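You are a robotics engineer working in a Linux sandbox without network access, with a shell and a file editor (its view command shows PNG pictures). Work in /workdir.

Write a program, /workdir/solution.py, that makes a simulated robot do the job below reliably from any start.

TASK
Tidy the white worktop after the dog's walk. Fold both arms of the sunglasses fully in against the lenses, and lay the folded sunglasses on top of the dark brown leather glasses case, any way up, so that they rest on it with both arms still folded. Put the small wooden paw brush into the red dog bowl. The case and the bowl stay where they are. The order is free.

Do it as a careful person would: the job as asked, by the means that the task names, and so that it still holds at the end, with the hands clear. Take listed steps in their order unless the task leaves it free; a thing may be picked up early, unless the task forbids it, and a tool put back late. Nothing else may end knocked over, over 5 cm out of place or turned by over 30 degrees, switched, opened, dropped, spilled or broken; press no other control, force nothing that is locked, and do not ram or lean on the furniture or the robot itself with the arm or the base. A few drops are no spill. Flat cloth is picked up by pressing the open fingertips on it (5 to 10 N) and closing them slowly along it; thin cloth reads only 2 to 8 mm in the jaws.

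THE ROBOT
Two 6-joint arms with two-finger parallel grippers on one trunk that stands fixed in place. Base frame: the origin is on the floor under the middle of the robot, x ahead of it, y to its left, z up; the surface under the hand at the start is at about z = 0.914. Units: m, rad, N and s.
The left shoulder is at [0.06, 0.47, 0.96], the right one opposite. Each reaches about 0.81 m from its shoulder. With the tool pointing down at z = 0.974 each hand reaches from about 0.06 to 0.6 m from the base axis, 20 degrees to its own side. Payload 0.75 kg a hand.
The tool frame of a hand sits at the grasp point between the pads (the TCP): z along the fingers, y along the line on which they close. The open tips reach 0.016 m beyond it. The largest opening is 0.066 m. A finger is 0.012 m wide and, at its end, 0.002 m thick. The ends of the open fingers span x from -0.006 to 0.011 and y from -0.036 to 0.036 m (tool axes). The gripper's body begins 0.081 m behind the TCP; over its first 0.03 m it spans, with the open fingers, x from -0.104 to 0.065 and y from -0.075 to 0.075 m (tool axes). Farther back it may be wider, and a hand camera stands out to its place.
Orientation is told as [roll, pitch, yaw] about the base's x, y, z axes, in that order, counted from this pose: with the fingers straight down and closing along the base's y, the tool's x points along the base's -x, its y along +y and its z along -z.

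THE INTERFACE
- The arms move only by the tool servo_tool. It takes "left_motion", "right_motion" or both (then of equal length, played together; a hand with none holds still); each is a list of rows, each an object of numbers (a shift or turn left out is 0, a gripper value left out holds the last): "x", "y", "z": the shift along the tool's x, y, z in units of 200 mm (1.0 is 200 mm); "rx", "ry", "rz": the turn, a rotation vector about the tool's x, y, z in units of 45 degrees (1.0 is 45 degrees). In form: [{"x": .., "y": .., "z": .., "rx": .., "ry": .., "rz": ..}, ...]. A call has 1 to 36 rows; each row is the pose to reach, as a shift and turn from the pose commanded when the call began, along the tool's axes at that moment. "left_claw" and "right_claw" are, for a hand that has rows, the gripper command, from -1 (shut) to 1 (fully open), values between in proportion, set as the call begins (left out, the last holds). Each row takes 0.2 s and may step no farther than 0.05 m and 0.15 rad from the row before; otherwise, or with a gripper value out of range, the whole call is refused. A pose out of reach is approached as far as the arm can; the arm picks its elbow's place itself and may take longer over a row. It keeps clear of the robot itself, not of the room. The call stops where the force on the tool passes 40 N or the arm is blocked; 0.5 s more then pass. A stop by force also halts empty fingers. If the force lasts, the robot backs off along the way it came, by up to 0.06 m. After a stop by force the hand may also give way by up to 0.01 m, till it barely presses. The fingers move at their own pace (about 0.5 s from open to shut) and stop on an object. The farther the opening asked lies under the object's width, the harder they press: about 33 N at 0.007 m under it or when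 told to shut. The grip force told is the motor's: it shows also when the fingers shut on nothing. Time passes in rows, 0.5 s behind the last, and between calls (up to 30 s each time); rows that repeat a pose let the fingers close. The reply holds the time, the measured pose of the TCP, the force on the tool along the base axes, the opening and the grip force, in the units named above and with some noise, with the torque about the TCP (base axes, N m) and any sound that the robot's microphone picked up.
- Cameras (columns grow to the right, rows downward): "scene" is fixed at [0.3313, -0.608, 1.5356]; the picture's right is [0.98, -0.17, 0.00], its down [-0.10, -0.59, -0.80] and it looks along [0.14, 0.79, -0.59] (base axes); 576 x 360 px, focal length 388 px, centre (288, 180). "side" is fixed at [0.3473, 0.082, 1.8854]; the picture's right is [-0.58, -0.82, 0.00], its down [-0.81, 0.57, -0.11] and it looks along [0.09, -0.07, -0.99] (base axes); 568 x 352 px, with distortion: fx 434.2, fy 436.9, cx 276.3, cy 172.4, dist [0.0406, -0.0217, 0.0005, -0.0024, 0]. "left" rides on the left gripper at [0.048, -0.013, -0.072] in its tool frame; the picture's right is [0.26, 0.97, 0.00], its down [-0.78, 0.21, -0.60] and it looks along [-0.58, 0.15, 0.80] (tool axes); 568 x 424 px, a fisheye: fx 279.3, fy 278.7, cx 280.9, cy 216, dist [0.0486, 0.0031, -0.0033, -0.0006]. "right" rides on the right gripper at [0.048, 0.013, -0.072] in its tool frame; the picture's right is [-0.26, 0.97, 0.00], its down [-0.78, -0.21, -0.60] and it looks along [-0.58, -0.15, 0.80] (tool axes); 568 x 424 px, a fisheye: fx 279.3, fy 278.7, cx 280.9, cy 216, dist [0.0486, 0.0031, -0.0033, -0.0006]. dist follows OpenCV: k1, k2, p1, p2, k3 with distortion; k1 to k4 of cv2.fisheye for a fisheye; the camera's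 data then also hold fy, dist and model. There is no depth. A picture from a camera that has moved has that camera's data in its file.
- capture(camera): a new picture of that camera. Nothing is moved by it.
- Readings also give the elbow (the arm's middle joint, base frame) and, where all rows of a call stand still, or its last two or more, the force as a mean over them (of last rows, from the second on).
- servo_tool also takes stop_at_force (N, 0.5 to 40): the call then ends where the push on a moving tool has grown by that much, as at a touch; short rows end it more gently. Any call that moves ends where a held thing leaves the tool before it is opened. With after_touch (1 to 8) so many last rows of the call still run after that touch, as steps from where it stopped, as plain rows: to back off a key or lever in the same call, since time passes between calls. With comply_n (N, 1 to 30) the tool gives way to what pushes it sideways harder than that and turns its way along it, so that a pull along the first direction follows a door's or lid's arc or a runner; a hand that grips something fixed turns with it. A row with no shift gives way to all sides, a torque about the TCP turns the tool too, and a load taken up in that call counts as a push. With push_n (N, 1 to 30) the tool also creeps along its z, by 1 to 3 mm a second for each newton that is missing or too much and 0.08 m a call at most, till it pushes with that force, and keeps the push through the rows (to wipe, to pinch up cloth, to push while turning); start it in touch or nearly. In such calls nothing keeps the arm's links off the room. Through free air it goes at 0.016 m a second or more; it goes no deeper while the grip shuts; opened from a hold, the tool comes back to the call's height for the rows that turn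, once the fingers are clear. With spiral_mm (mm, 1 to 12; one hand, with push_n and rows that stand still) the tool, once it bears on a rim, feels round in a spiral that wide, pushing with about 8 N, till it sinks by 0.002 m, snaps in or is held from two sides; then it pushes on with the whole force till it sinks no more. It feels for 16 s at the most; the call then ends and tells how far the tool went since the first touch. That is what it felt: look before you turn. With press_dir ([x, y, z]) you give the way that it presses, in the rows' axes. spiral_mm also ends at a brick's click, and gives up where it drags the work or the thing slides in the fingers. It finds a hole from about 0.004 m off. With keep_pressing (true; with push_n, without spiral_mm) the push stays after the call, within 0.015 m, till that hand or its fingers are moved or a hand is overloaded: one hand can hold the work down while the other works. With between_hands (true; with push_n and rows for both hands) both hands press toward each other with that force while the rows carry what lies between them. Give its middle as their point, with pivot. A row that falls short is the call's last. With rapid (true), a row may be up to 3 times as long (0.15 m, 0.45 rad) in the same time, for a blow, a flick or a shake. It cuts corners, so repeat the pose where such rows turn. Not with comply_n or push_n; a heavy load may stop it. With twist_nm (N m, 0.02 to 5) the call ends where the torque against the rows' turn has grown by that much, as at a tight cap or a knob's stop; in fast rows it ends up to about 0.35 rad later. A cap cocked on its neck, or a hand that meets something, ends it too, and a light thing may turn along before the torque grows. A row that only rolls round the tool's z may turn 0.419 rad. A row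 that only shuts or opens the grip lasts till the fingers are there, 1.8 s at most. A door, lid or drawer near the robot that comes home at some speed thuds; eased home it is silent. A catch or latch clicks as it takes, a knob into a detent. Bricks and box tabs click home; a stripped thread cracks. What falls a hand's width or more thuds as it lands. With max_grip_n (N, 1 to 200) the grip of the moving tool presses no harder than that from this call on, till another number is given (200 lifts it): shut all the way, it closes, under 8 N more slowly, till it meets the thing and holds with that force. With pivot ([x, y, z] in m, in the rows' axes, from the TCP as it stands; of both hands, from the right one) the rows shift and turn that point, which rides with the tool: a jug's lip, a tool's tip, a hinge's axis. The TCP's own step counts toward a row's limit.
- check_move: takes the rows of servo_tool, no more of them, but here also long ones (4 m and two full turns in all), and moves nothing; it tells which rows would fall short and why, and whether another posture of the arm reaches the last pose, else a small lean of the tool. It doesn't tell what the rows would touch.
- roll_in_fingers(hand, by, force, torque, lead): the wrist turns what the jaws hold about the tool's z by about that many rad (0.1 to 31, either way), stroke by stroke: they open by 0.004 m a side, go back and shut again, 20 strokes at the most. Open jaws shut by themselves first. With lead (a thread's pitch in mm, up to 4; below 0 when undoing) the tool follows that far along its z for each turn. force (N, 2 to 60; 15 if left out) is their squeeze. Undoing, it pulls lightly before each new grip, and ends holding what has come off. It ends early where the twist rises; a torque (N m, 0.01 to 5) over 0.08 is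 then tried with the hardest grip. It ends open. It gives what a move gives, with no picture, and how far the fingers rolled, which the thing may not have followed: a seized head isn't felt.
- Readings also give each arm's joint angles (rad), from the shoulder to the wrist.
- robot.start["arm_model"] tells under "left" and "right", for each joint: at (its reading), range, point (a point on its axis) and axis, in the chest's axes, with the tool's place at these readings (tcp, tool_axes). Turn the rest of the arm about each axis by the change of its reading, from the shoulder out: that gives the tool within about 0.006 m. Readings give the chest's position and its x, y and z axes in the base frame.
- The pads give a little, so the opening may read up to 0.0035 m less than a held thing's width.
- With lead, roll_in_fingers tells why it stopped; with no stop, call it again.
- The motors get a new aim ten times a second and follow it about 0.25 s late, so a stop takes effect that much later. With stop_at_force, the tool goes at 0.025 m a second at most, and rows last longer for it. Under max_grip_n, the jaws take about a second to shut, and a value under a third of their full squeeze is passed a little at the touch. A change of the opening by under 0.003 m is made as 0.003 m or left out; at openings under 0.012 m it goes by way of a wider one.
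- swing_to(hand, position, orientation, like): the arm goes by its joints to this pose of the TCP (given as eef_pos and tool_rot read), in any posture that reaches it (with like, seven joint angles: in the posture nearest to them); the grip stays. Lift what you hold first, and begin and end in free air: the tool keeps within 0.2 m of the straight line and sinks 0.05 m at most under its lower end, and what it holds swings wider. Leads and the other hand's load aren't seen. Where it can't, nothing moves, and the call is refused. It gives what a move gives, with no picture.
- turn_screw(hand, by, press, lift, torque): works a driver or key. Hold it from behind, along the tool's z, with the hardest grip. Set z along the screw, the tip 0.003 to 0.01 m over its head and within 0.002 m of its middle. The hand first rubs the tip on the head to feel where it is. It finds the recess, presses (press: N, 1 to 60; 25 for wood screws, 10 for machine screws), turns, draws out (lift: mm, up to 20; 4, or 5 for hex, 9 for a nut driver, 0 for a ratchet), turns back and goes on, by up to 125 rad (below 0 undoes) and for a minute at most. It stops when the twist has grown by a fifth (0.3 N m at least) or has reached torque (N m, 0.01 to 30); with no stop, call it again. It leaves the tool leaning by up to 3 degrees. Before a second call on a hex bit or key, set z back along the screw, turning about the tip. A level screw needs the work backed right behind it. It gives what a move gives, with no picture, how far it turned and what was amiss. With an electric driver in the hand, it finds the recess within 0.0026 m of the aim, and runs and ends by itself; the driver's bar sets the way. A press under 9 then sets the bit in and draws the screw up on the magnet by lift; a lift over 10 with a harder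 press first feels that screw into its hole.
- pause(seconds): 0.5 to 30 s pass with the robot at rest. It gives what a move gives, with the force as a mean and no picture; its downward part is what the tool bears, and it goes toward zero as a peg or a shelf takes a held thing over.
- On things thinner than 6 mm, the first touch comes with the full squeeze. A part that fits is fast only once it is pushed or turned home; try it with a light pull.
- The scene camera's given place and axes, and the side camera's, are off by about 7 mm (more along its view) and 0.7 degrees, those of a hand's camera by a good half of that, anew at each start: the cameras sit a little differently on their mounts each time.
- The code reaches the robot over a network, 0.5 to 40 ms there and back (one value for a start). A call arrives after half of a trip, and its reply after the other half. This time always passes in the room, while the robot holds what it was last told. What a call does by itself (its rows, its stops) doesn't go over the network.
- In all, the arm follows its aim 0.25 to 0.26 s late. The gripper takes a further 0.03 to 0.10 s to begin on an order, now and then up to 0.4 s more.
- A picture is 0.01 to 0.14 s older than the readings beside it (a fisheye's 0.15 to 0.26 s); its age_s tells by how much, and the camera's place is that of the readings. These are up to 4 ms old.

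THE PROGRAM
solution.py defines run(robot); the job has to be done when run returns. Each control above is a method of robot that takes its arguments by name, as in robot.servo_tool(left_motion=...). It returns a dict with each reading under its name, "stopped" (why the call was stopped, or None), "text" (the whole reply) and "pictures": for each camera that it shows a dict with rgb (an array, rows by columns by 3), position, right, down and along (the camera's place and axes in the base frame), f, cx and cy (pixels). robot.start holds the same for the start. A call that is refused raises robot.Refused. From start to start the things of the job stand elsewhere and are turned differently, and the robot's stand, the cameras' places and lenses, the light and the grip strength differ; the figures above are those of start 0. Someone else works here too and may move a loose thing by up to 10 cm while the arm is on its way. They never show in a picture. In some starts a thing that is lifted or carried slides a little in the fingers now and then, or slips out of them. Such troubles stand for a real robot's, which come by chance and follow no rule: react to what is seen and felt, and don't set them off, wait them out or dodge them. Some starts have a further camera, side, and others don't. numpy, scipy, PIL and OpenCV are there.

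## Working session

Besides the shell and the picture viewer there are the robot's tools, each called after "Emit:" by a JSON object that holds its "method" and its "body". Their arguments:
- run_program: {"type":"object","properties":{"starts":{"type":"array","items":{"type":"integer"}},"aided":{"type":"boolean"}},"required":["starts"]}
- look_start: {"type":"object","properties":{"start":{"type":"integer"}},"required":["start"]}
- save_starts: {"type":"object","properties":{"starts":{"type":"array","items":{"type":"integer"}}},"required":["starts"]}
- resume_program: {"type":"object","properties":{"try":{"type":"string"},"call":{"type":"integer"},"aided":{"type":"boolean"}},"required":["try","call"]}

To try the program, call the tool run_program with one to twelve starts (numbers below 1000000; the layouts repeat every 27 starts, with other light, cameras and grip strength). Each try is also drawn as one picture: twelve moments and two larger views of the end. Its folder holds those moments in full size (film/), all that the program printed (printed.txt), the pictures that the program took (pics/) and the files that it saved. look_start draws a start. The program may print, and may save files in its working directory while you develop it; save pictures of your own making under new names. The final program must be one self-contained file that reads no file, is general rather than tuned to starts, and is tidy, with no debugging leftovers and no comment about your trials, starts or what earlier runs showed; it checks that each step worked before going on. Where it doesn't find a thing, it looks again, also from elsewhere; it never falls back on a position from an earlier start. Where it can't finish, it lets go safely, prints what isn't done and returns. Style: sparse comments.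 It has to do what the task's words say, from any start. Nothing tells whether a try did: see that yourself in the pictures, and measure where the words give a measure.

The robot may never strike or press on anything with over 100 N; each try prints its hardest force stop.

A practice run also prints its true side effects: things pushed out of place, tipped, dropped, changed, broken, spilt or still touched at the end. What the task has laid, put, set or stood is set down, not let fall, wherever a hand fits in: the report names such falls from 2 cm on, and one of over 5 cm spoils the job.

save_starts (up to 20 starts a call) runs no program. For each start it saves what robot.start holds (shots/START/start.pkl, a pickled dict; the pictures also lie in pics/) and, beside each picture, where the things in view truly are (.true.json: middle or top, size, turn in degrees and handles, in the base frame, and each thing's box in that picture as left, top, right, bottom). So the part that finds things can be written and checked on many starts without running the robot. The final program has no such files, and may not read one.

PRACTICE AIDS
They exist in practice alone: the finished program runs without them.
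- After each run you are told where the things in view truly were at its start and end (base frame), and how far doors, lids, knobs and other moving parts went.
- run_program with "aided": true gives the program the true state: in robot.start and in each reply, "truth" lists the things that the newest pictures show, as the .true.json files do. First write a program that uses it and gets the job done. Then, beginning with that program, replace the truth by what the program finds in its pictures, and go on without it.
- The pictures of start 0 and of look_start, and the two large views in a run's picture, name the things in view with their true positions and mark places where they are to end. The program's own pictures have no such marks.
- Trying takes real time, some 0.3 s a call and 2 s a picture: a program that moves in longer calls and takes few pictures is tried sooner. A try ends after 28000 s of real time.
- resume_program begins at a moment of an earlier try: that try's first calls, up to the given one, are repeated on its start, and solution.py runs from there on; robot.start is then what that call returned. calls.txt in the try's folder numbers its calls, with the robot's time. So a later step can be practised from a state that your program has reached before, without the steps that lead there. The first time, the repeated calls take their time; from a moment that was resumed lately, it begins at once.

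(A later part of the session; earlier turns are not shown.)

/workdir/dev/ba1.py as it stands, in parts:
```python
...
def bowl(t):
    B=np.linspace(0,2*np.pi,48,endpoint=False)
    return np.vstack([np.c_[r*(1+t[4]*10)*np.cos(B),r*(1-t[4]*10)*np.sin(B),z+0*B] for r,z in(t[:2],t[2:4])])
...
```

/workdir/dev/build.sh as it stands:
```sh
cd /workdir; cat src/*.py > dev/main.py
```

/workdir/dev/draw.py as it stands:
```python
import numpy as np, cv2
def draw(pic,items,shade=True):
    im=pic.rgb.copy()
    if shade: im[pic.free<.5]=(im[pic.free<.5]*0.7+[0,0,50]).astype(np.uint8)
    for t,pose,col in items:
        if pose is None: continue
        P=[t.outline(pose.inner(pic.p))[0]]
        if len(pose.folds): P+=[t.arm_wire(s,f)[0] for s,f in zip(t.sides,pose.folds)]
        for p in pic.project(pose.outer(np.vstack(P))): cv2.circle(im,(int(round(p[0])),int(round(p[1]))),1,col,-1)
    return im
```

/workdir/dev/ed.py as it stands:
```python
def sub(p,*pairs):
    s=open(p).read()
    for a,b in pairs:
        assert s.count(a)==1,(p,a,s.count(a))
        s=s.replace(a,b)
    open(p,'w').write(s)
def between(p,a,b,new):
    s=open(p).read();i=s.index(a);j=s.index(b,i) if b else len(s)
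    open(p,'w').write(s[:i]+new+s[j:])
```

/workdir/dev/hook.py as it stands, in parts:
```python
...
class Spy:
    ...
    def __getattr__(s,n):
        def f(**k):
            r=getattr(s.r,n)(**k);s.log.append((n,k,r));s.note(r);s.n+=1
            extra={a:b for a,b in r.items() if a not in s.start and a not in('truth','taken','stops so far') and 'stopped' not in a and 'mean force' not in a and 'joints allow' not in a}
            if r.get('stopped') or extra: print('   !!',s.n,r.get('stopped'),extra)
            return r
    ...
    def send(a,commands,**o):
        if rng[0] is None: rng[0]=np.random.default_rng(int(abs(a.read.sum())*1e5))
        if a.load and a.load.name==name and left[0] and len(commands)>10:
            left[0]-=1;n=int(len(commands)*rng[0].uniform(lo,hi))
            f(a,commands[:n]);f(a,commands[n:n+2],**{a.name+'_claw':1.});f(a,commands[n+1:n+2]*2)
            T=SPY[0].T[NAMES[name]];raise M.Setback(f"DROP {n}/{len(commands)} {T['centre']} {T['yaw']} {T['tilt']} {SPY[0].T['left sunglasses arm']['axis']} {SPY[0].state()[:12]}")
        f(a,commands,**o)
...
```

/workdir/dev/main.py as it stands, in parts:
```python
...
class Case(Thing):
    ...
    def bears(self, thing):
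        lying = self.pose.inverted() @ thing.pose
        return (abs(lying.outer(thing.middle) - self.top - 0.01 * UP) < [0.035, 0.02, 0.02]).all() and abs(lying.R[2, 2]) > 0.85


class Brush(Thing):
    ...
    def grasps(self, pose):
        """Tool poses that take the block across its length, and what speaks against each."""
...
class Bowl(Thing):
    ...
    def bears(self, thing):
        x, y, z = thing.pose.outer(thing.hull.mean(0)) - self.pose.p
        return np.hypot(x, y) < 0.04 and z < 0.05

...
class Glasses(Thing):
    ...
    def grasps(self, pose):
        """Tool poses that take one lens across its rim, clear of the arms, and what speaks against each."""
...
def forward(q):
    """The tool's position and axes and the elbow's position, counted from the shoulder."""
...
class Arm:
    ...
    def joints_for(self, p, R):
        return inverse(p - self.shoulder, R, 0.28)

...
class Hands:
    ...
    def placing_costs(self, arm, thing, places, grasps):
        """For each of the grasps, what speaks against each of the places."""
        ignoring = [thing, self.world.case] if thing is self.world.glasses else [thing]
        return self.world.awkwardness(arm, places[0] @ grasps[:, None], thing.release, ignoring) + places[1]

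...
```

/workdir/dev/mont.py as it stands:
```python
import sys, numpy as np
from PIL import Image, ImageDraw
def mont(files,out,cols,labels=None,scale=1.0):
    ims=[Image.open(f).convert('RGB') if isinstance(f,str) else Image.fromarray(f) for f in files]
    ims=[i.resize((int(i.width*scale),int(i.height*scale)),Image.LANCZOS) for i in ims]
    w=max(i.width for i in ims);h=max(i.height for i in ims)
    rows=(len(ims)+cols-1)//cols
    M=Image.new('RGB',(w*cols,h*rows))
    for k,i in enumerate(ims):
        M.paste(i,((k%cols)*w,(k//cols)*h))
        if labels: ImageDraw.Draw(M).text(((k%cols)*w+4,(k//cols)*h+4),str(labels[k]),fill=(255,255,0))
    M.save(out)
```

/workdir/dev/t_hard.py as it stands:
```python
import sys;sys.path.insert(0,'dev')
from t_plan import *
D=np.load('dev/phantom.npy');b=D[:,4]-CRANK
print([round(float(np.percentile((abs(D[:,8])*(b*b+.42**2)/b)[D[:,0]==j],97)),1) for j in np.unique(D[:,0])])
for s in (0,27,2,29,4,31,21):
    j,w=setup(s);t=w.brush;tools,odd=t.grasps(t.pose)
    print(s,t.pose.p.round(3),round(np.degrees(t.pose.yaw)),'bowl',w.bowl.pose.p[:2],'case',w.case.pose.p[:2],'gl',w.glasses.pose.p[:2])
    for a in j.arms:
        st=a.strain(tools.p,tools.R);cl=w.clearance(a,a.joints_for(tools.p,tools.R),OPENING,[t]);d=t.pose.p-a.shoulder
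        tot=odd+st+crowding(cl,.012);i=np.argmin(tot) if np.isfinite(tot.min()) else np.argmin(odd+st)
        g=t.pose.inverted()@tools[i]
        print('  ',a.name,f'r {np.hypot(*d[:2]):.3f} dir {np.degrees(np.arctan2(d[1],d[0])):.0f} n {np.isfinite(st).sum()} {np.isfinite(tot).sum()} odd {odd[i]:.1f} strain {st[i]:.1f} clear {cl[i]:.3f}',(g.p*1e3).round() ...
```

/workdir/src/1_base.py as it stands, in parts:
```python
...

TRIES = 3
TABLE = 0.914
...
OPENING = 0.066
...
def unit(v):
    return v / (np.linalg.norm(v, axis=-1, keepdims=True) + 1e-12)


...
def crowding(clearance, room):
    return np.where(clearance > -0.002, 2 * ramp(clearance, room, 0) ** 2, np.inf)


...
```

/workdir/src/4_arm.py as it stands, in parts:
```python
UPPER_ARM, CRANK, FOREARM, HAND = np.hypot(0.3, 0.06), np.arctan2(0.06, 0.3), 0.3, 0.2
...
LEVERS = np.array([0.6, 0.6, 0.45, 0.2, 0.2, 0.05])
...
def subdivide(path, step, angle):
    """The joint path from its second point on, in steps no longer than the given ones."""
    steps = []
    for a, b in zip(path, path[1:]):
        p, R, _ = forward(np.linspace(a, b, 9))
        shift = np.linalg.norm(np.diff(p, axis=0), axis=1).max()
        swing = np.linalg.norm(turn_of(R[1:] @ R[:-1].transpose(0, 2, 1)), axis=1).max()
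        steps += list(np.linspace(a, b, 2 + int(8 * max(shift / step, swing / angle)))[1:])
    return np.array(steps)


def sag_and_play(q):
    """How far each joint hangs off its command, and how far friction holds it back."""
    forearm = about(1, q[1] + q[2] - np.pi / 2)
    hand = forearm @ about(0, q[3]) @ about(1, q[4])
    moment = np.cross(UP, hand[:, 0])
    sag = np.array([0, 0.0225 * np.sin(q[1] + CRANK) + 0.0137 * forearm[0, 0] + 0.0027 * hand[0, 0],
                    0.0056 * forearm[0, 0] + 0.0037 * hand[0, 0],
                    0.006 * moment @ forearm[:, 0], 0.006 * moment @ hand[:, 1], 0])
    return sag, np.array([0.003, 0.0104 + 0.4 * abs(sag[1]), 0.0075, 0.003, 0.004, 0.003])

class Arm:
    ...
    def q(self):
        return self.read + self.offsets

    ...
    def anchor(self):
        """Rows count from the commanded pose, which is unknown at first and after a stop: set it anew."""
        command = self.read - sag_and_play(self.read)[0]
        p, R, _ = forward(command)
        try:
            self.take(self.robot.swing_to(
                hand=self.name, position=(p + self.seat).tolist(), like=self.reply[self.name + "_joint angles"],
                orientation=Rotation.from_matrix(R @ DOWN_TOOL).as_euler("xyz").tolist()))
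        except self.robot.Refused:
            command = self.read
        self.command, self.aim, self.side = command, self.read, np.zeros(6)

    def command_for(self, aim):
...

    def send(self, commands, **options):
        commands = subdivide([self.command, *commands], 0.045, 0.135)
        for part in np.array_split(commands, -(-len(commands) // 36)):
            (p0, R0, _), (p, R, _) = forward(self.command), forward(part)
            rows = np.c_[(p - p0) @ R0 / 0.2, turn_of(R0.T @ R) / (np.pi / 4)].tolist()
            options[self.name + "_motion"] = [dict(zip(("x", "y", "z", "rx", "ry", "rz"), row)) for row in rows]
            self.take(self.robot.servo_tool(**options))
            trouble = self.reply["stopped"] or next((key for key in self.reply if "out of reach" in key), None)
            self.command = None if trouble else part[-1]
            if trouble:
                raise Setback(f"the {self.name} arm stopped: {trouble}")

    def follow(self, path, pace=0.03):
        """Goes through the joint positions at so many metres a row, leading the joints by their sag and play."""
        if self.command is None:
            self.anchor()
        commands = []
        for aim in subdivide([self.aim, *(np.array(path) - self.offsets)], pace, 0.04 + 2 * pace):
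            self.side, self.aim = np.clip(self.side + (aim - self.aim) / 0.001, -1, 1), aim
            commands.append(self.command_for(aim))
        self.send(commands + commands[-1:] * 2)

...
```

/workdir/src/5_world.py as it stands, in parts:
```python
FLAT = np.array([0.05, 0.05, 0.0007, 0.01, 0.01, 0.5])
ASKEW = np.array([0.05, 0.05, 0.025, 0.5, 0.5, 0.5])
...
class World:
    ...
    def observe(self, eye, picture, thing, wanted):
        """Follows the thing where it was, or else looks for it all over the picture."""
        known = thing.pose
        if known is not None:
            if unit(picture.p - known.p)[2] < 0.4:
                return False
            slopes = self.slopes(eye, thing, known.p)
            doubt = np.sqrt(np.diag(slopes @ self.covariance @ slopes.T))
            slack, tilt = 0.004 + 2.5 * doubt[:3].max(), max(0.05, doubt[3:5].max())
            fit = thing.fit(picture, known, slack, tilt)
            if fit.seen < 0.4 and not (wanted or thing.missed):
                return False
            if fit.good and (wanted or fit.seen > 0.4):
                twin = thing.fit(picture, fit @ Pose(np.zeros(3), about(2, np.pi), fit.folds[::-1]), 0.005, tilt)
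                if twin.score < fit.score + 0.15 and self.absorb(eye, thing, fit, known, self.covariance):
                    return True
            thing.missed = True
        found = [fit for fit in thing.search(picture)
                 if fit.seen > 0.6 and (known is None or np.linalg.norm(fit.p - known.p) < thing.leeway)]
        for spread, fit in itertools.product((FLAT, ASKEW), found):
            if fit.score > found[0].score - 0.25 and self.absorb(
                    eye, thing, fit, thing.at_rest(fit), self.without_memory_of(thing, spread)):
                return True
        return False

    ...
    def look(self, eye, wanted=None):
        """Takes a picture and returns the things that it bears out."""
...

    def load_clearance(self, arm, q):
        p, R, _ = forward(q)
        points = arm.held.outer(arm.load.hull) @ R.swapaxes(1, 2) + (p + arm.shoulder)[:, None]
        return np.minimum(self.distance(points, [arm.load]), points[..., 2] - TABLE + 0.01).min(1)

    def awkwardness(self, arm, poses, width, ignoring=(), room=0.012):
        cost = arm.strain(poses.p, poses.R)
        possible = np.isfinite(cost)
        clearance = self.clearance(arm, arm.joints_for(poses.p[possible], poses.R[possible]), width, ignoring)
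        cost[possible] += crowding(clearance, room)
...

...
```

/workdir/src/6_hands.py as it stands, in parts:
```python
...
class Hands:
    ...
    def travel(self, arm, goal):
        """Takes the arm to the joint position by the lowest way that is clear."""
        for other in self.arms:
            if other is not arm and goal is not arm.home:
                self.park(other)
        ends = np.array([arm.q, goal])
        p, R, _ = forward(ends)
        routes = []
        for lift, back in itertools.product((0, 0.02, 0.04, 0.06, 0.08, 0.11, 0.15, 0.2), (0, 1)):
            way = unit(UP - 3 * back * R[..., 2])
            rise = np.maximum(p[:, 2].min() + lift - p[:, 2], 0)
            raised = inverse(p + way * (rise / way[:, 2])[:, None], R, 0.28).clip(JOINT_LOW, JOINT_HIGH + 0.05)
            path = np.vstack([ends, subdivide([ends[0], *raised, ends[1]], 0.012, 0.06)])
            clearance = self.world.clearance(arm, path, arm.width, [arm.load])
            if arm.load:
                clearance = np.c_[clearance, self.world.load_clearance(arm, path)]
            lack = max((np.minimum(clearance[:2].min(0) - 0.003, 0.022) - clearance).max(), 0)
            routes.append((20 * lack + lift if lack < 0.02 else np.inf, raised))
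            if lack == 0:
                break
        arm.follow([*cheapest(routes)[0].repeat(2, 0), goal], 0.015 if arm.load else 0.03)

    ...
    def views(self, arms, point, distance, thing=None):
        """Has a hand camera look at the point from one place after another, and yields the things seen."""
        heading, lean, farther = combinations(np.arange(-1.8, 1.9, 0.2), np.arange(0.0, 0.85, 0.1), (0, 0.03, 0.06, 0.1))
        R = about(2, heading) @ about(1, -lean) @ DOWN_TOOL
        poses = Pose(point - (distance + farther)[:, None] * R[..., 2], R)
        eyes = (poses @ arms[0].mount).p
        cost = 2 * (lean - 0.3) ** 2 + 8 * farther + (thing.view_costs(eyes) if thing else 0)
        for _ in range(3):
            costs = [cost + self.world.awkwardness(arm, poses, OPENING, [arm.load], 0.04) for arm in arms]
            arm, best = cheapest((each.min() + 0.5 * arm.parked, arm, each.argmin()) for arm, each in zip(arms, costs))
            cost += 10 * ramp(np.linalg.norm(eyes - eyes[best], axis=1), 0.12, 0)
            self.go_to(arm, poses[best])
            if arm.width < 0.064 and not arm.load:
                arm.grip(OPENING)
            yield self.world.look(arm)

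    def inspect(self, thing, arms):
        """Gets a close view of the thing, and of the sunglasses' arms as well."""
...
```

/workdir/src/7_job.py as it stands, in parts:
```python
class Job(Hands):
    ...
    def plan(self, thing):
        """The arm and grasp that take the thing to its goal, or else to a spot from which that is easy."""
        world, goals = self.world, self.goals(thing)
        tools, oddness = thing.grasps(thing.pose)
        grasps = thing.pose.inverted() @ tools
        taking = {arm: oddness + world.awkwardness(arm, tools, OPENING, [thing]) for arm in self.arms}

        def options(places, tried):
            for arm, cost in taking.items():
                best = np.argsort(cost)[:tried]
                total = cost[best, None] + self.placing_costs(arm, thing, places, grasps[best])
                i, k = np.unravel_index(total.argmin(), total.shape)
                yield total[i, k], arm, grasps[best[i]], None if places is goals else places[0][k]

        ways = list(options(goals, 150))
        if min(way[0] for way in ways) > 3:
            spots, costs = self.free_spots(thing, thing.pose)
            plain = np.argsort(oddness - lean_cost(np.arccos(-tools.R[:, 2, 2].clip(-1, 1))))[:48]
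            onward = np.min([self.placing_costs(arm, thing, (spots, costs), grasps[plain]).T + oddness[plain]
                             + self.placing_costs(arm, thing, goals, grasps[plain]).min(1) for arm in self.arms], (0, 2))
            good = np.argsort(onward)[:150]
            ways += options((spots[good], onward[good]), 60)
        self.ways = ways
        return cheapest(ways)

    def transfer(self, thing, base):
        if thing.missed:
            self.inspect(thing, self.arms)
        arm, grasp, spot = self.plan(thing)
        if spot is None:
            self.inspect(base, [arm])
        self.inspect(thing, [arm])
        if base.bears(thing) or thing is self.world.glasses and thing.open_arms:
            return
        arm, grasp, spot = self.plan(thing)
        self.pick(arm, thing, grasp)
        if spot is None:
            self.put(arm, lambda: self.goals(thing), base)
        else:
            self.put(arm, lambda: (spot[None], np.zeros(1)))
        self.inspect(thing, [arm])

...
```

View /workdir/runs/015_start66/film.png

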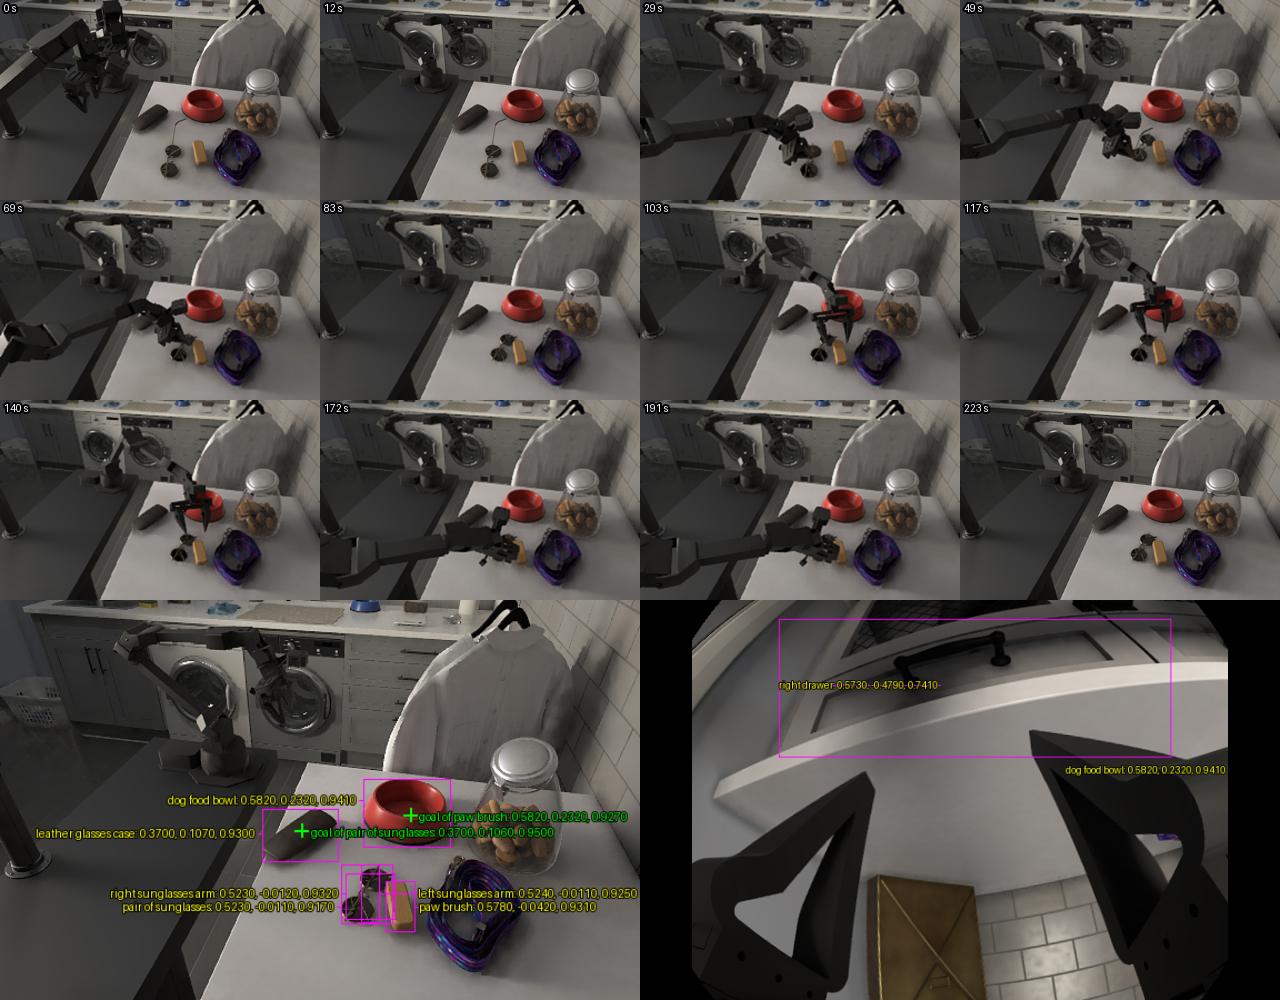

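```bash
cd /workdir && ls runs/015_start66 runs/015_start66/pics | head -120; cat dev/t_rep.py dev/data.py dev/raw.py; head -c 1500 runs/015_start57/calls.txt
```

```text
runs/015_start66:
calls.txt
film
film.png
pics
printed.txt
solution.py

runs/015_start66/pics:
000_left.json
000_left.png
000_right.json
000_right.png
000_scene.json
000_scene.png
000_side.json
000_side.png
007_scene.json
007_scene.png
008_side.json
008_side.png
011_right.json
011_right.png
014_right.json
014_right.png
022_right.json
022_right.png
026_right.json
026_right.png
033_right.json
033_right.png
036_right.json
036_right.png
039_right.json
039_right.png
047_right.json
047_right.png
051_left.json
051_left.png
054_left.json
054_left.png
056_left.json
056_left.png
059_left.json
059_left.png
067_left.json
067_left.png
070_left.json
070_left.png
072_left.json
072_left.png
075_left.json
075_left.png
077_left.json
077_left.png
083_left.json
083_left.png
087_left.json
087_left.png
089_left.json
089_left.png
092_left.json
092_left.png
094_left.json
094_left.png
098_left.json
098_left.png
104_right.json
104_right.png
106_right.json
106_right.png
108_right.json
108_right.png
111_right.json
111_right.png
114_right.json
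114_right.png
118_right.json
118_right.png
120_right.json
120_right.png
122_right.json
122_right.png
125_right.json
125_right.png
128_right.json
128_right.png
131_right.json
131_right.png
134_right.json
134_right.png
136_right.json
136_right.png
138_right.json
138_right.png
141_right.json
141_right.png
"""replay logged pictures through the current World; RUN[:first-last] ; montage of the range"""
import sys,time
sys.path.insert(0,'/workdir/dev')
from t_flat import *
from draw import draw
I=[];N=[]
for arg in sys.argv[1:]:
  f,_,sel=arg.partition(':');a,_,b=sel.partition('-');a=int(a or 0);b=int(b or 999)
  for i,w,e in replay(f):
    if i>b: break
    g=w.glasses;t=time.time();seen=w.look(e,g);t=time.time()-t
    if i<a: continue
    s=g.sighting;T=w.T.get('pair of sunglasses')
    tr=[w.T[n+' sunglasses arm']['now'] for n in('left','right')] if T else ''
    print(i,e.name,''.join(x.name[-1] for x in seen),f'{t:.1f}s d{np.linalg.norm(g.pose.p-w.picture.p):.2f}',*([f'seen {s.seen:.2f} sup {s.support:.2f}',s.arms_seen.round(2),np.degrees(g.pose.folds).round(1),tr,((g.pose.p-(T['centre'] if T else 0))*1e3).round(),round(np.degrees(g.pose.yaw))] if g in seen else [g.missed]))
    I.append(draw(w.picture,[(x,x.pose,(0,255,0) if x in seen else (255,0,255)) for x in w.things],False));N.append(f'{f} {i}')
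if len(I)<=24: mont(I,'dev/a.png',min(3,len(I)) if len(I)<10 else 4,N,1 if len(I)<10 else .75)
import pickle, json, glob, numpy as np
def start(s):
    d=pickle.load(open(f'/workdir/shots/{s}/start.pkl','rb'))
    T={}
    for f in glob.glob(f'/workdir/shots/{s}/pics/*.true.json'):
        for t in json.load(open(f))['things']: T[t['name']]=t
    return d,T
def gpose(T):
    l=np.array(T['left sunglasses arm']['pivot']);r=np.array(T['right sunglasses arm']['pivot'])
    a=np.arctan2(*(l-r)[[1,0]])-np.pi/2
    u=np.array([np.cos(a),np.sin(a),0])
    o=((l+r)/2+0.0075*u+np.array(T['pair of sunglasses']['centre']))/2; o[2]=0.914
    return o,a
def views(folder):
    L=pickle.load(open(f'/workdir/runs/{folder}/log.pkl','rb')); last=L[0][2]; out=[]
    for n,c,r in L[1:]:
        if 'left_eef_pos' in r: last=r
        if n=='capture':
            for k,p in r['pictures'].items(): out.append((k,p,last,{t['name']:t for t in r.get('truth',[])}))
    return out,{t['name']:t for t in L[0][2].get('truth',[])}
import sys,pickle
sys.path.insert(0,'/workdir/dev')
from mont import mont
I=[];N=[]
for arg in sys.argv[1:]:
    d,_,sel=arg.partition(':');L=pickle.load(open(f'/workdir/runs/{d}/log.pkl','rb'))
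    for x in sel.split(','):
        a,_,b=x.partition('-')
        for i in range(int(a),int(b or a)+1):
            if i<len(L) and L[i][0]=='capture':
                for k,p in L[i][2]['pictures'].items(): I.append(p['rgb']);N.append(f'{d} {i} {k}')
mont(I,'/workdir/dev/a.png',min(3,len(I)) if len(I)<10 else 4,N,1 if len(I)<10 else .75)
1 0.8 s swing_to
2 3.7 s servo_tool
3 4.5 s swing_to
4 8.6 s servo_tool
5 8.6 s capture
6 9.2 s capture
7 15.9 s servo_tool
8 15.9 s capture
9 17.9 s servo_tool
10 20.8 s servo_tool
11 20.8 s capture
12 27.4 s servo_tool
13 28.4 s servo_tool
14 30.5 s servo_tool
15 33.6 s servo_tool
16 35.3 s servo_tool
17 35.3 s capture
18 38.7 s servo_tool
19 38.7 s capture
20 45.5 s servo_tool
21 52.1 s servo_tool
22 52.1 s capture
23 54.1 s servo_tool
24 57.0 s servo_tool
25 57.0 s capture
26 63.5 s servo_tool
27 64.4 s servo_tool
28 66.5 s servo_tool
29 69.6 s servo_tool
30 71.3 s servo_tool
31 71.3 s capture
32 78.5 s servo_tool
33 82.5 s servo_tool
34 82.5 s capture
35 85.8 s servo_tool
36 85.8 s capture
37 90.6 s servo_tool
38 90.6 s capture
39 93.8 s servo_tool
40 93.8 s capture
41 96.4 s servo_tool
42 97.3 s servo_tool
43 98.2 s servo_tool
44 99.3 s servo_tool
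45 100.2 s servo_tool
46 102.5 s servo_tool
47 102.5 s capture
48 104.2 s servo_tool
49 106.0 s servo_tool
50 106.0 s capture
51 111.9 s servo_tool
52 111.9 s capture
53 115.2 s servo_tool
54 116.1 s servo_tool
55 117.0 s servo_tool
56 117.0 s capture
57 118.7 s servo_tool
58 120.2 s servo_tool
59 122.8 s servo_tool
60 125.9 s servo_tool
61 127.2 s servo_tool
62 127.2 s capture
63 131.7 s servo_tool
64 131.7 s capture
65 135.7 s servo_tool
66 135.7 s capture
67 139.3 s servo_tool
68 139.3 s capture
69 142.7 s servo_tool
70 142.7 s capture
71 145.1 s servo_tool
72 145.1 s capture
73 146.7 s servo_tool
74 147.6 s servo_tool
75 1
```

```bash
cd /workdir && python - <<'E'
import sys,glob;sys.path.insert(0,'dev')
from mont import mont
F=[f'runs/015_start66/pics/{n}.png' for n in '047_right 051_left 054_left 056_left 059_left 067_left 104_right 106_right 108_right 111_right 114_right 118_right'.split()]
mont(F,'dev/a.png',4,[f[-14:] for f in F],.75)
E
```

```text
(no output)
```

View /workdir/dev/a.png

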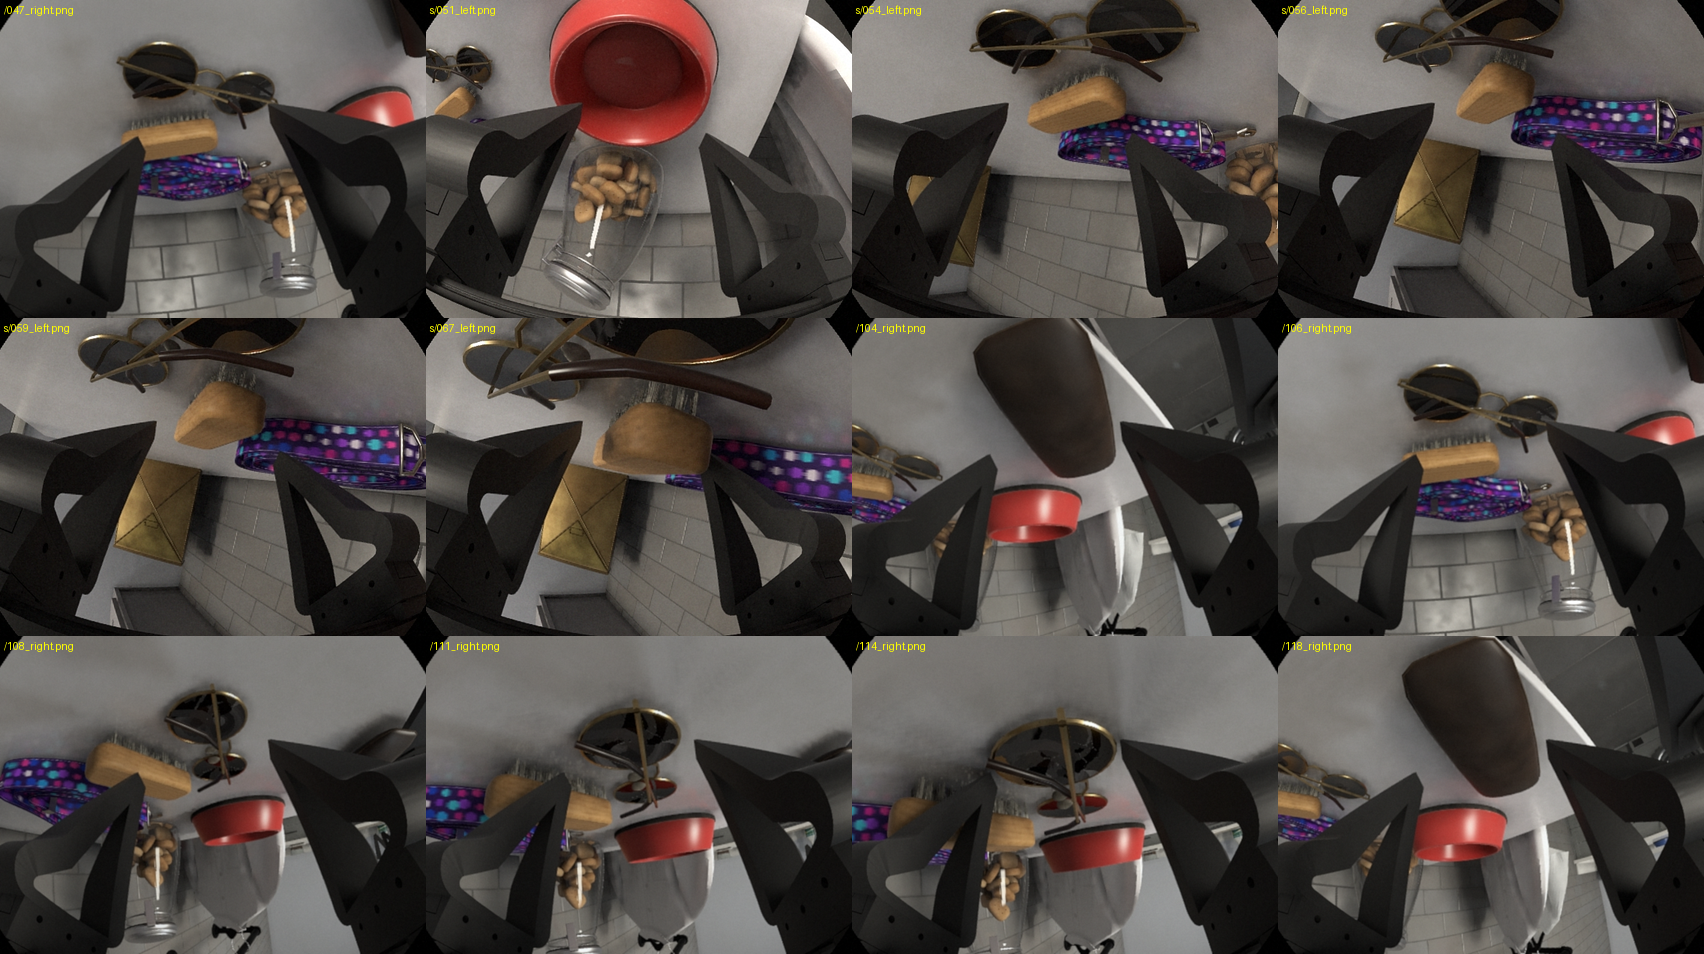

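```bash
cd /workdir && python - <<'E'
import sys;sys.path.insert(0,'dev')
from ed import *
sub('src/5_world.py',
("""            if unit(picture.p - known.p)[2] < 0.4:
                return False
""","""            walled_in = thing is self.brush and not self.bowl.lost and self.bowl.bears(thing)
            if unit(picture.p - known.p)[2] < (0.8 if walled_in else 0.4) and not wanted:
                return False
"""),
("""itertools.product((FLAT, ASKEW), found)""","""itertools.product((FLAT, ASKEW)[:1 + wanted], found)"""),
("""    def load_clearance(self, arm, q):
        p, R, _ = forward(q)
""","""    def load_clearance(self, arm, q):
        if not arm.load:
            return np.ones(len(q))
        p, R, _ = forward(q)
"""))
sub('src/6_hands.py',
("""            clearance = self.world.clearance(arm, path, arm.width, [arm.load])
            if arm.load:
                clearance = np.c_[clearance, self.world.load_clearance(arm, path)]
""","""            clearance = np.c_[self.world.clearance(arm, path, arm.width, [arm.load]), self.world.load_clearance(arm, path)]
"""),
("""            costs = [cost + self.world.awkwardness(arm, poses, OPENING, [arm.load], 0.04) for arm in arms]
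""","""            costs = [cost + self.world.awkwardness(arm, poses, OPENING, [arm.load], 0.04)
                     + crowding(self.world.load_clearance(arm, arm.joints_for(poses.p, poses.R)) - 0.02, 0.02) for arm in arms]
"""),
("""            yield self.world.look(arm)
""","""            yield self.world.look(arm, thing)
"""))
sub('src/7_job.py',
("""            self.inspect(thing, self.arms)
        arm, grasp, spot = self.plan(thing)
        if spot is None:
            self.inspect(base, [arm])
        self.inspect(thing, [arm])
        if base.bears""","""            self.inspect(thing, self.arms)
        if base.bears(thing):
            return
        arm, grasp, spot = self.plan(thing)
        if spot is None:
            self.inspect(base, [arm])
        self.inspect(thing, [arm])
        if base.bears"""))
sub('src/1_base.py',("TRIES = 3","TRIES = 5"))
E
sh dev/build.sh; cat dev/phantom.py; python dev/t_hard.py; grep -B6 -A10 '!!' runs/014_start1/full.txt | cut -c1-220 | head -60
```

```text
import sys,pickle,glob,os
sys.path.insert(0,'/workdir/dev')
from main import *
D=[]
for j,f in enumerate(sorted(glob.glob('/workdir/runs/01[2-9]*/log.pkl')+glob.glob('/workdir/runs/007*/log.pkl'))):
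    L=pickle.load(open(f,'rb'))
    for n,k,r in L:
        for hi,h in enumerate(('right','left')):
            if k and h+'_motion' in k:
                q=r[h+'_joint angles'];p=np.array(r[h+'_eef_pos'])-[.06,.47*(2*hi-1),.96]
                R=Rotation.from_euler('xyz',r[h+'_tool_rot']).as_matrix()@DOWN_TOOL;qq=inverse(p,R)
                D.append([j,hi,*qq,*(about(2,-qq[0])@r[h+'_contact_force']),*(about(2,-qq[0])@r[h+'_torque'])])
D=np.array(D);np.save('dev/phantom.npy',D)
b=D[:,4]-CRANK;F=np.linalg.norm(D[:,8:11],axis=1)
for lo in np.r_[np.arange(.2,1.2,.1),1.5,2]:
    m=(b>=lo)&(b<lo+.1)
    if m.any(): print(round(lo,1),'stretch',round(np.sqrt(UPPER_ARM**2+.09+2*UPPER_ARM*.3*np.cos(lo)),3),m.sum(),np.percentile(F[m],[10,50,90,100]).round(),'radial',np.percentile(D[m,8],[0,10,90,100]).round(), 'side',abs(D[m,9]).max().round(),'z',abs(D[m,10]).max().round())
[30.1, 29.1, 30.7, 30.2, 31.9, 28.1, 31.3, 29.1, 30.4, 28.7]
0 [ 0.627 -0.003  0.914] 82 bowl [0.545 0.192] case [ 0.422 -0.01 ] gl [ 0.514 -0.171]
   right r 0.735 dir 39 n 73 71 odd 1.9 strain 0.9 clear 0.010 [-17.   2.  30.] [ 0.18  0.97 -0.14] [ 0.76 -0.23 -0.62]
   left r 0.738 dir -40 n 23 7 odd 4.6 strain 1.0 clear 0.012 [-11.   4.  31.] [ 0.49 -0.82  0.28] [-0.58 -0.55 -0.6 ]
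27 [ 0.627 -0.003  0.914] 82 bowl [0.545 0.192] case [ 0.422 -0.01 ] gl [ 0.514 -0.171]
   right r 0.735 dir 39 n 73 71 odd 1.9 strain 0.9 clear 0.010 [-17.   2.  30.] [ 0.18  0.97 -0.14] [ 0.76 -0.23 -0.62]
   left r 0.739 dir -40 n 23 7 odd 4.6 strain 1.0 clear 0.012 [-11.   4.  31.] [ 0.49 -0.82  0.28] [-0.58 -0.55 -0.6 ]
2 [ 0.606 -0.07   0.914] -56 bowl [0.55  0.152] case [ 0.461 -0.02 ] gl [ 0.507 -0.165]
   right r 0.677 dir 36 n 96 73 odd 3.3 strain 0.6 clear 0.013 [ 1. -4. 36.] [-0.32 -0.85 -0.41] [-0.41  0.51 -0.75]
   left r 0.768 dir -45 n 27 0 odd 2.0 strain 0.6 clear -0.012 [-30.  -1.  30.] [-0.    0.99  0.14] [ 0.78  0.09 -0.62]
29 [ 0.606 -0.07   0.914] -56 bowl [0.55  0.152] case [ 0.461 -0.02 ] gl [ 0.507 -0.165]
   right r 0.677 dir 36 n 96 73 odd 3.3 strain 0.6 clear 0.013 [ 1. -4. 36.] [-0.32 -0.85 -0.41] [-0.41  0.51 -0.75]
   left r 0.768 dir -45 n 26 0 odd 2.0 strain 0.6 clear -0.012 [-30.  -1.  30.] [-0.    0.99  0.14] [ 0.78  0.09 -0.62]
4 [ 0.599 -0.036  0.914] -97 bowl [0.622 0.158] case [ 0.48 -0.03] gl [ 0.524 -0.177]
   right r 0.692 dir 39 n 291 25 odd 3.1 strain 0.4 clear 0.002 [29.  1. 32.] [-0.34 -0.9   0.28] [-0.71  0.05 -0.7 ]
   left r 0.739 dir -43 n 30 0 odd 3.3 strain 0.6 clear -0.017 [-16.  -3.  31.] [-0.34  0.9   0.28] [ 0.67  0.44 -0.6 ]
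31 [ 0.599 -0.036  0.914] -97 bowl [0.622 0.158] case [ 0.48 -0.03] gl [ 0.524 -0.177]
   right r 0.692 dir 39 n 290 25 odd 3.1 strain 0.4 clear 0.002 [29.  1. 32.] [-0.34 -0.9   0.28] [-0.71  0.05 -0.7 ]
   left r 0.739 dir -43 n 29 0 odd 3.3 strain 0.6 clear -0.017 [-16.  -3.  31.] [-0.34  0.9   0.28] [ 0.67  0.44 -0.6 ]
21 [0.583 0.032 0.914] 65 bowl [0.455 0.231] case [0.447 0.065] gl [ 0.475 -0.089]
   right r 0.725 dir 44 n 211 105 odd 1.6 strain 0.3 clear 0.008 [-17.  -1.  30.] [0.   0.99 0.14] [ 0.78  0.09 -0.62]
   left r 0.682 dir -40 n 107 25 odd 2.9 strain 0.8 clear 0.005 [26.  3. 36.] [ 0.16 -0.9   0.41] [-0.36 -0.44 -0.82]
  40 follow left [514. -26. 945.] lag [ 0.6 -0.1  0.4] t 83.7
  41 look left | sungl [447 -78 914] y5 t1 f[87. 82.] [0. 0.] | paw b [514 -28 914] y93 t0 | missed []
  42 grip (0.0,) 0.0348 32.8
  43 follow left [514. -26. 962.] lag [-0.7  0.5 -1.2] t 87.3
  44 look left | paw b [516 -29 929] y112 t2 | sungl [447 -78 914] y5 t1 f[87. 82.] [0. 0.] | missed []
44 PUT left  dog bowl
   !! 45 stopped in row 3 (left hand): the force on the tool passed its limit at 40 N (the readings are from after the stop); the commanded pose is now the measured one {'stops so far': '1, the hardest at 40 N', 'stopped
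Setback: the left arm stopped: stopped in row 3 (left hand): the force on the tool passed its limit at 40 N (the readings are from after the stop); the commanded pose is now the measured one
45 RECOVER
   !! 46 None {'stops so far': '1, the hardest at 40 N'}
   !! 47 None {'stops so far': '1, the hardest at 40 N'}
  47 grip (0.0,) 0.0348 33.0
47 PUT left 
   !! 48 None {'stops so far': '1, the hardest at 40 N'}
  48 follow left [512.  13. 969.] lag [-0.3 -0.3  2.1] t 92.9
  49 look left | paw b [511  14 938] y117 t2 | sungl [447 -78 914] y5 t1 f[87. 82.] [0. 0.] | missed []
   !! 50 None {'stops so far': '1, the hardest at 40 N'}
  50 follow left [515.  12. 958.] lag [ 0.2 -0.6  3.5] t 94.6
   !! 51 None {'stops so far': '1, the hardest at 40 N'}
   !! 52 None {'stops so far': '1, the hardest at 40 N'}
  52 settle [ 0.8 -0.4  1.5] [23.2, -20.7, 1.4]
  53 look left | paw b [514  12 926] y116 t0 | sungl [447 -78 914] y5 t1 f[87. 82.] [0. 0.] | missed []
   !! 54 None {'stops so far': '1, the hardest at 40 N'}
  54 follow left [516.  14. 945.] lag [ 0.5  1.6 -0.4] t 98.1
   !! 55 None {'stops so far': '1, the hardest at 40 N'}
  55 grip (0.052,) 0.0518 0.1
   !! 56 None {'stops so far': '1, the hardest at 40 N'}
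  56 follow left [506.  31. 973.] lag [-0.3  1.5 -0.8] t 102.1
56 TRANSFER paw brush dog bowl
  plan [inf 0.4] left grasp [14.  0. 31.] [[-0.0, -1.0, -0.0], [-0.43, -0.0, -0.9]] None
   !! 57 None {'stops so far': '1, the hardest at 40 N'}
  57 follow left [ 389.  289. 1062.] lag [-1.1  3.5 -4.6] t 106.6
   !! 58 None {'stops so far': '1, the hardest at 40 N'}
  58 grip (0.066,) 0.066 0.1
  59 look left | bowl | case | missed []
   !! 60 None {'stops so far': '1, the hardest at 40 N'}
  60 follow left [ 489.   43. 1007.] lag [0.6 1.3 0.6] t 112.0
  61 look left | sungl [447 -78 914] y5 t0 f[87. 82.] [0. 0.] | paw b [515  14 914] y118 t1 | missed []
  plan [inf 0.4] left grasp [14.  0. 31.] [[-0.0, -1.0, -0.0], [-0.43, -0.0, -0.9]] None
61 PICK left paw brush 
   !! 62 None {'stops so far': '1, the hardest at 40 N'}
  62 follow left [ 498.   49. 1000.] lag [ 0.4 -0.4  0.6] t 114.9
  63 look left | sungl [447 -78 914] y5 t0 f[87. 82.] [0. 0.] | paw b [515  14 914] y118 t1 | missed []
   !! 64 None {'stops so far': '1, the hardest at 40 N'}
  64 follow left [504.  38. 979.] lag [ 1.8 -2.5  0.7] t 117.0
  65 look left | sungl [447 -78 914] y5 t0 f[87. 82.] [0. 0.] | paw b [515  14 914] y118 t1 | missed []
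   !! 66 None {'stops so far': '1, the hardest at 40 N'}
  66 follow left [506.  35. 969.] lag [ 2.  -0.7  1.6] t 118.6
   !! 67 None {'stops so far': '1, the hardest at 40 N'}
   !! 68 None {'stops so far': '1, the hardest at 40 N'}
   !! 69 None {'stops so far': '1, the hardest at 40 N'}
   !! 70 None {'stops so far': '1, the hardest at 40 N'}
  70 settle [-0.   0.5  0.4] [3.3, -4.4, -6.4]
   !! 71 None {'stops so far': '1, the hardest at 40 N'}
  71 follow left [510.  27. 946.] lag [1.4 0.9 1.1] t 124.7
  72 look left | paw b [515  14 914] y118 t1 | missed []
   !! 73 None {'stops so far': '1, the hardest at 40 N'}
  73 grip (0.0,) 0.0348 33.2
   !! 74 None {'stops so far': '1, the hardest at 40 N'}
  74 follow left [508.  29. 967.] lag [-2.1  1.7  2.9] t 128.2
```

```bash
cd /workdir && python - <<'E'
import sys;sys.path.insert(0,'dev')
from ed import *
sub('src/7_job.py',
("""                             + self.placing_costs(arm, thing, goals, grasps[plain]).min(1) for arm in self.arms], (0, 2))
            good = np.argsort(onward)[:150]
            ways += options((spots[good], onward[good]), 60)
""","""                             + self.placing_costs(arm, thing, goals, grasps[plain]).min(1, initial=12)
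                             for arm in self.arms], (0, 2))
            ways += options((spots, onward), 60)
"""))
sub('src/4_arm.py',
("""        steps += list(np.linspace(a, b, 2 + int(8 * max(shift / step, swing / angle)))[1:])
    return np.array(steps)
""","""        steps += list(np.linspace(a, b, 2 + int(8 * max(shift / step, swing / angle)))[1:])
    return np.array(steps)


def outstretched(q):
    \"\"\"With the elbow nearly straight, the joints' friction reads as a force close to the limit.\"\"\"
    return q[2] - CRANK < 0.85


def eased(path, step):
    return np.vstack([np.linspace(a, b, 2 + outstretched(np.minimum(a, b)) * int(abs(b - a)[2] / step))[1:]
                      for a, b in zip(path, path[1:])])
"""),
("""    def send(self, commands, **options):
        commands = subdivide([self.command, *commands], 0.045, 0.135)
""","""    def send(self, commands, elbow_step=0.04, **options):
        commands = eased([self.command, *subdivide([self.command, *commands], 0.045, 0.135)], elbow_step)
"""),
("""            if trouble:
                raise""","""            if trouble and "force" in trouble and outstretched(self.read) and elbow_step > 0.015:
                self.anchor()
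                rest = commands[np.linalg.norm((commands - self.read) * LEVERS, axis=1).argmin():]
                return self.send(rest, elbow_step / 2, **options)
            if trouble:
                raise"""),
("""        self.command, self.aim, self.side = command, self.read, np.zeros(6)
""","""        self.command = command

    def get_ready(self):
        if self.command is None:
            self.anchor()
            self.aim, self.side = self.read, np.zeros(6)
"""))
s=open('src/4_arm.py').read()
s=s.replace("""        if self.command is None:
            self.anchor()
        ""","""        self.get_ready()
        """).replace("""    def get_ready(self):
        self.get_ready()
""","""    def get_ready(self):
        if self.command is None:
            self.anchor()
""")
open('src/4_arm.py','w').write(s)
sub('dev/hook.py',("if r.get('stopped') or extra: print('   !!',s.n,r.get('stopped'),extra)","if r.get('stopped') or extra: print('   !!',s.n,str(r.get('stopped'))[:70],extra)"))
E
sed -n 115,185p src/4_arm.py; sh dev/build.sh; python dev/t_plan.py
```

```text
        return np.where((stretch < 0.598) & (room > 0), cost, np.inf)

    def balls(self, q, width):
        p, R, elbow = forward(q)
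        hand = np.vstack([finger_balls(width), BODY_BALLS])
        wrist = p - HAND * R[..., 2]
        forearm = wrist[..., None, :] + (elbow - wrist)[..., None, :] * np.linspace(0.2, 1, 5)[:, None]
        centres = np.concatenate([p[..., None, :] + hand[:, :3] @ R.swapaxes(-1, -2), forearm], -2)
        return centres + self.shoulder, np.r_[hand[:, 3], np.full(5, 0.045)]

    def anchor(self):
        """Rows count from the commanded pose, which is unknown at first and after a stop: set it anew."""
        command = self.read - sag_and_play(self.read)[0]
        p, R, _ = forward(command)
        try:
            self.take(self.robot.swing_to(
                hand=self.name, position=(p + self.seat).tolist(), like=self.reply[self.name + "_joint angles"],
                orientation=Rotation.from_matrix(R @ DOWN_TOOL).as_euler("xyz").tolist()))
        except self.robot.Refused:
            command = self.read
        self.command = command

    def get_ready(self):
        if self.command is None:
            self.anchor()
            self.aim, self.side = self.read, np.zeros(6)

    def command_for(self, aim):
        sag, play = sag_and_play(aim)
        return aim - sag + self.side * play + (self.trims * [1 - self.side, 1 + self.side]).sum(0) / 2

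    def send(self, commands, elbow_step=0.04, **options):
        commands = eased([self.command, *subdivide([self.command, *commands], 0.045, 0.135)], elbow_step)
        for part in np.array_split(commands, -(-len(commands) // 36)):
            (p0, R0, _), (p, R, _) = forward(self.command), forward(part)
            rows = np.c_[(p - p0) @ R0 / 0.2, turn_of(R0.T @ R) / (np.pi / 4)].tolist()
            options[self.name + "_motion"] = [dict(zip(("x", "y", "z", "rx", "ry", "rz"), row)) for row in rows]
            self.take(self.robot.servo_tool(**options))
            trouble = self.reply["stopped"] or next((key for key in self.reply if "out of reach" in key), None)
            self.command = None if trouble else part[-1]
            if trouble and "force" in trouble and outstretched(self.read) and elbow_step > 0.015:
                self.anchor()
                rest = commands[np.linalg.norm((commands - self.read) * LEVERS, axis=1).argmin():]
                return self.send(rest, elbow_step / 2, **options)
            if trouble:
                raise Setback(f"the {self.name} arm stopped: {trouble}")

    def follow(self, path, pace=0.03):
        """Goes through the joint positions at so many metres a row, leading the joints by their sag and play."""
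        self.get_ready()
        commands = []
        for aim in subdivide([self.aim, *(np.array(path) - self.offsets)], pace, 0.04 + 2 * pace):
            self.side, self.aim = np.clip(self.side + (aim - self.aim) / 0.001, -1, 1), aim
            commands.append(self.command_for(aim))
        self.send(commands + commands[-1:] * 2)

    @property
    def lag(self):
        return forward(self.aim)[0] - forward(self.read)[0]

    def settle(self, rounds=4):
        for _ in range(rounds):
            if np.linalg.norm(self.lag) < 0.0013:
                break
            error = inverse(forward(self.aim)[0], forward(self.read)[1]) - self.read
            error *= abs(error) * LEVERS > 0.0005
            self.trims = np.clip(self.trims + 0.6 * error * [self.side < -0.9, self.side > 0.9], -0.015, 0.015)
            self.side = np.where(error == 0, self.side, np.sign(error))
            self.send([self.command_for(self.aim)] * 2)

    def line(self, goal, pace=0.008):
0 [0.1 inf] r lean 0.15 | [ inf  9.4  6.4 20.2] r lean 0.84 1.1
1 [0.2 1.1] r lean 0.15 | [inf 2.2] l lean 0.75 0.5
2 [0.2 inf] r lean 0.30 | [ inf  inf 16.4  inf] r lean 0.72 0.6
3 [6.  0.3] l lean 0.30 | [inf 0.1] l lean 0.30 0.6
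4 [0.2 inf] r lean 0.30 | [inf inf 7.2 inf] r lean 0.79 0.4
5 [0.1 inf] r lean 0.15 | [inf 4.4 1.  3.9] r lean 0.60 1.3
6 [0.2 2. ] r lean 0.30 | [inf 0.1] l lean 0.30 0.4
7 [1.6 0.3] l lean 0.30 | [inf 0.4] l lean 0.33 0.5
8 [0.1 6. ] r lean 0.00 | [2.  1.1] l lean 0.75 0.4
9 [0.3 0.2] l lean 0.45 | [inf 0.1] l lean 0.15 0.7
10 [0.5 3.1] r lean 0.60 | [inf 2.9] l lean 0.65 0.3
11 [1.  0.2] l lean 0.15 | [inf  0.] l lean 0.00 0.6
12 [0.3 2.3] r lean 0.45 | [inf 3.9 3.7 3.8] r lean 0.76 1.2
13 [3.5 0.5] l lean 0.60 | [inf  1.] l lean 0.45 0.6
14 [0.7 inf] r lean 0.60 | [inf 1.4] l lean 0.75 0.4
15 [0.5 0.2] l lean 0.45 | [inf  0.] l lean 0.15 0.7
16 [0.3 inf] r lean 0.30 | [inf 1.8] l lean 0.52 0.5
17 [0.2 inf] r lean 0.30 | [inf 2.7] l lean 0.90 0.3
18 [0.2 5.5] r lean 0.30 | [inf 1.1] l lean 0.75 0.3
19 [0.1 inf] r lean 0.15 | [2.2 1. ] l lean 0.60 0.4
20 [0.2 3.1] r lean 0.15 | [inf 0.5] l lean 0.47 0.5
21 [1.3 2.3] r lean 0.60 | [inf 5.4 8.4 6.2] l lean 0.61 0.9
22 [0.1 inf] r lean 0.15 | [1.6 3.4] r lean 0.75 0.5
23 [0.7 6.7] r lean 0.60 | [inf 1.7] l lean 0.52 0.2
24 [0.3 0.1] l lean 0.30 | [inf  0.] l lean 0.00 0.6
25 [0.2 0.2] r lean 0.30 | [inf 0.1] l lean 0.15 0.6
26 [0.9 1.5] r lean 0.75 | [inf  2.] l lean 0.76 0.4
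```

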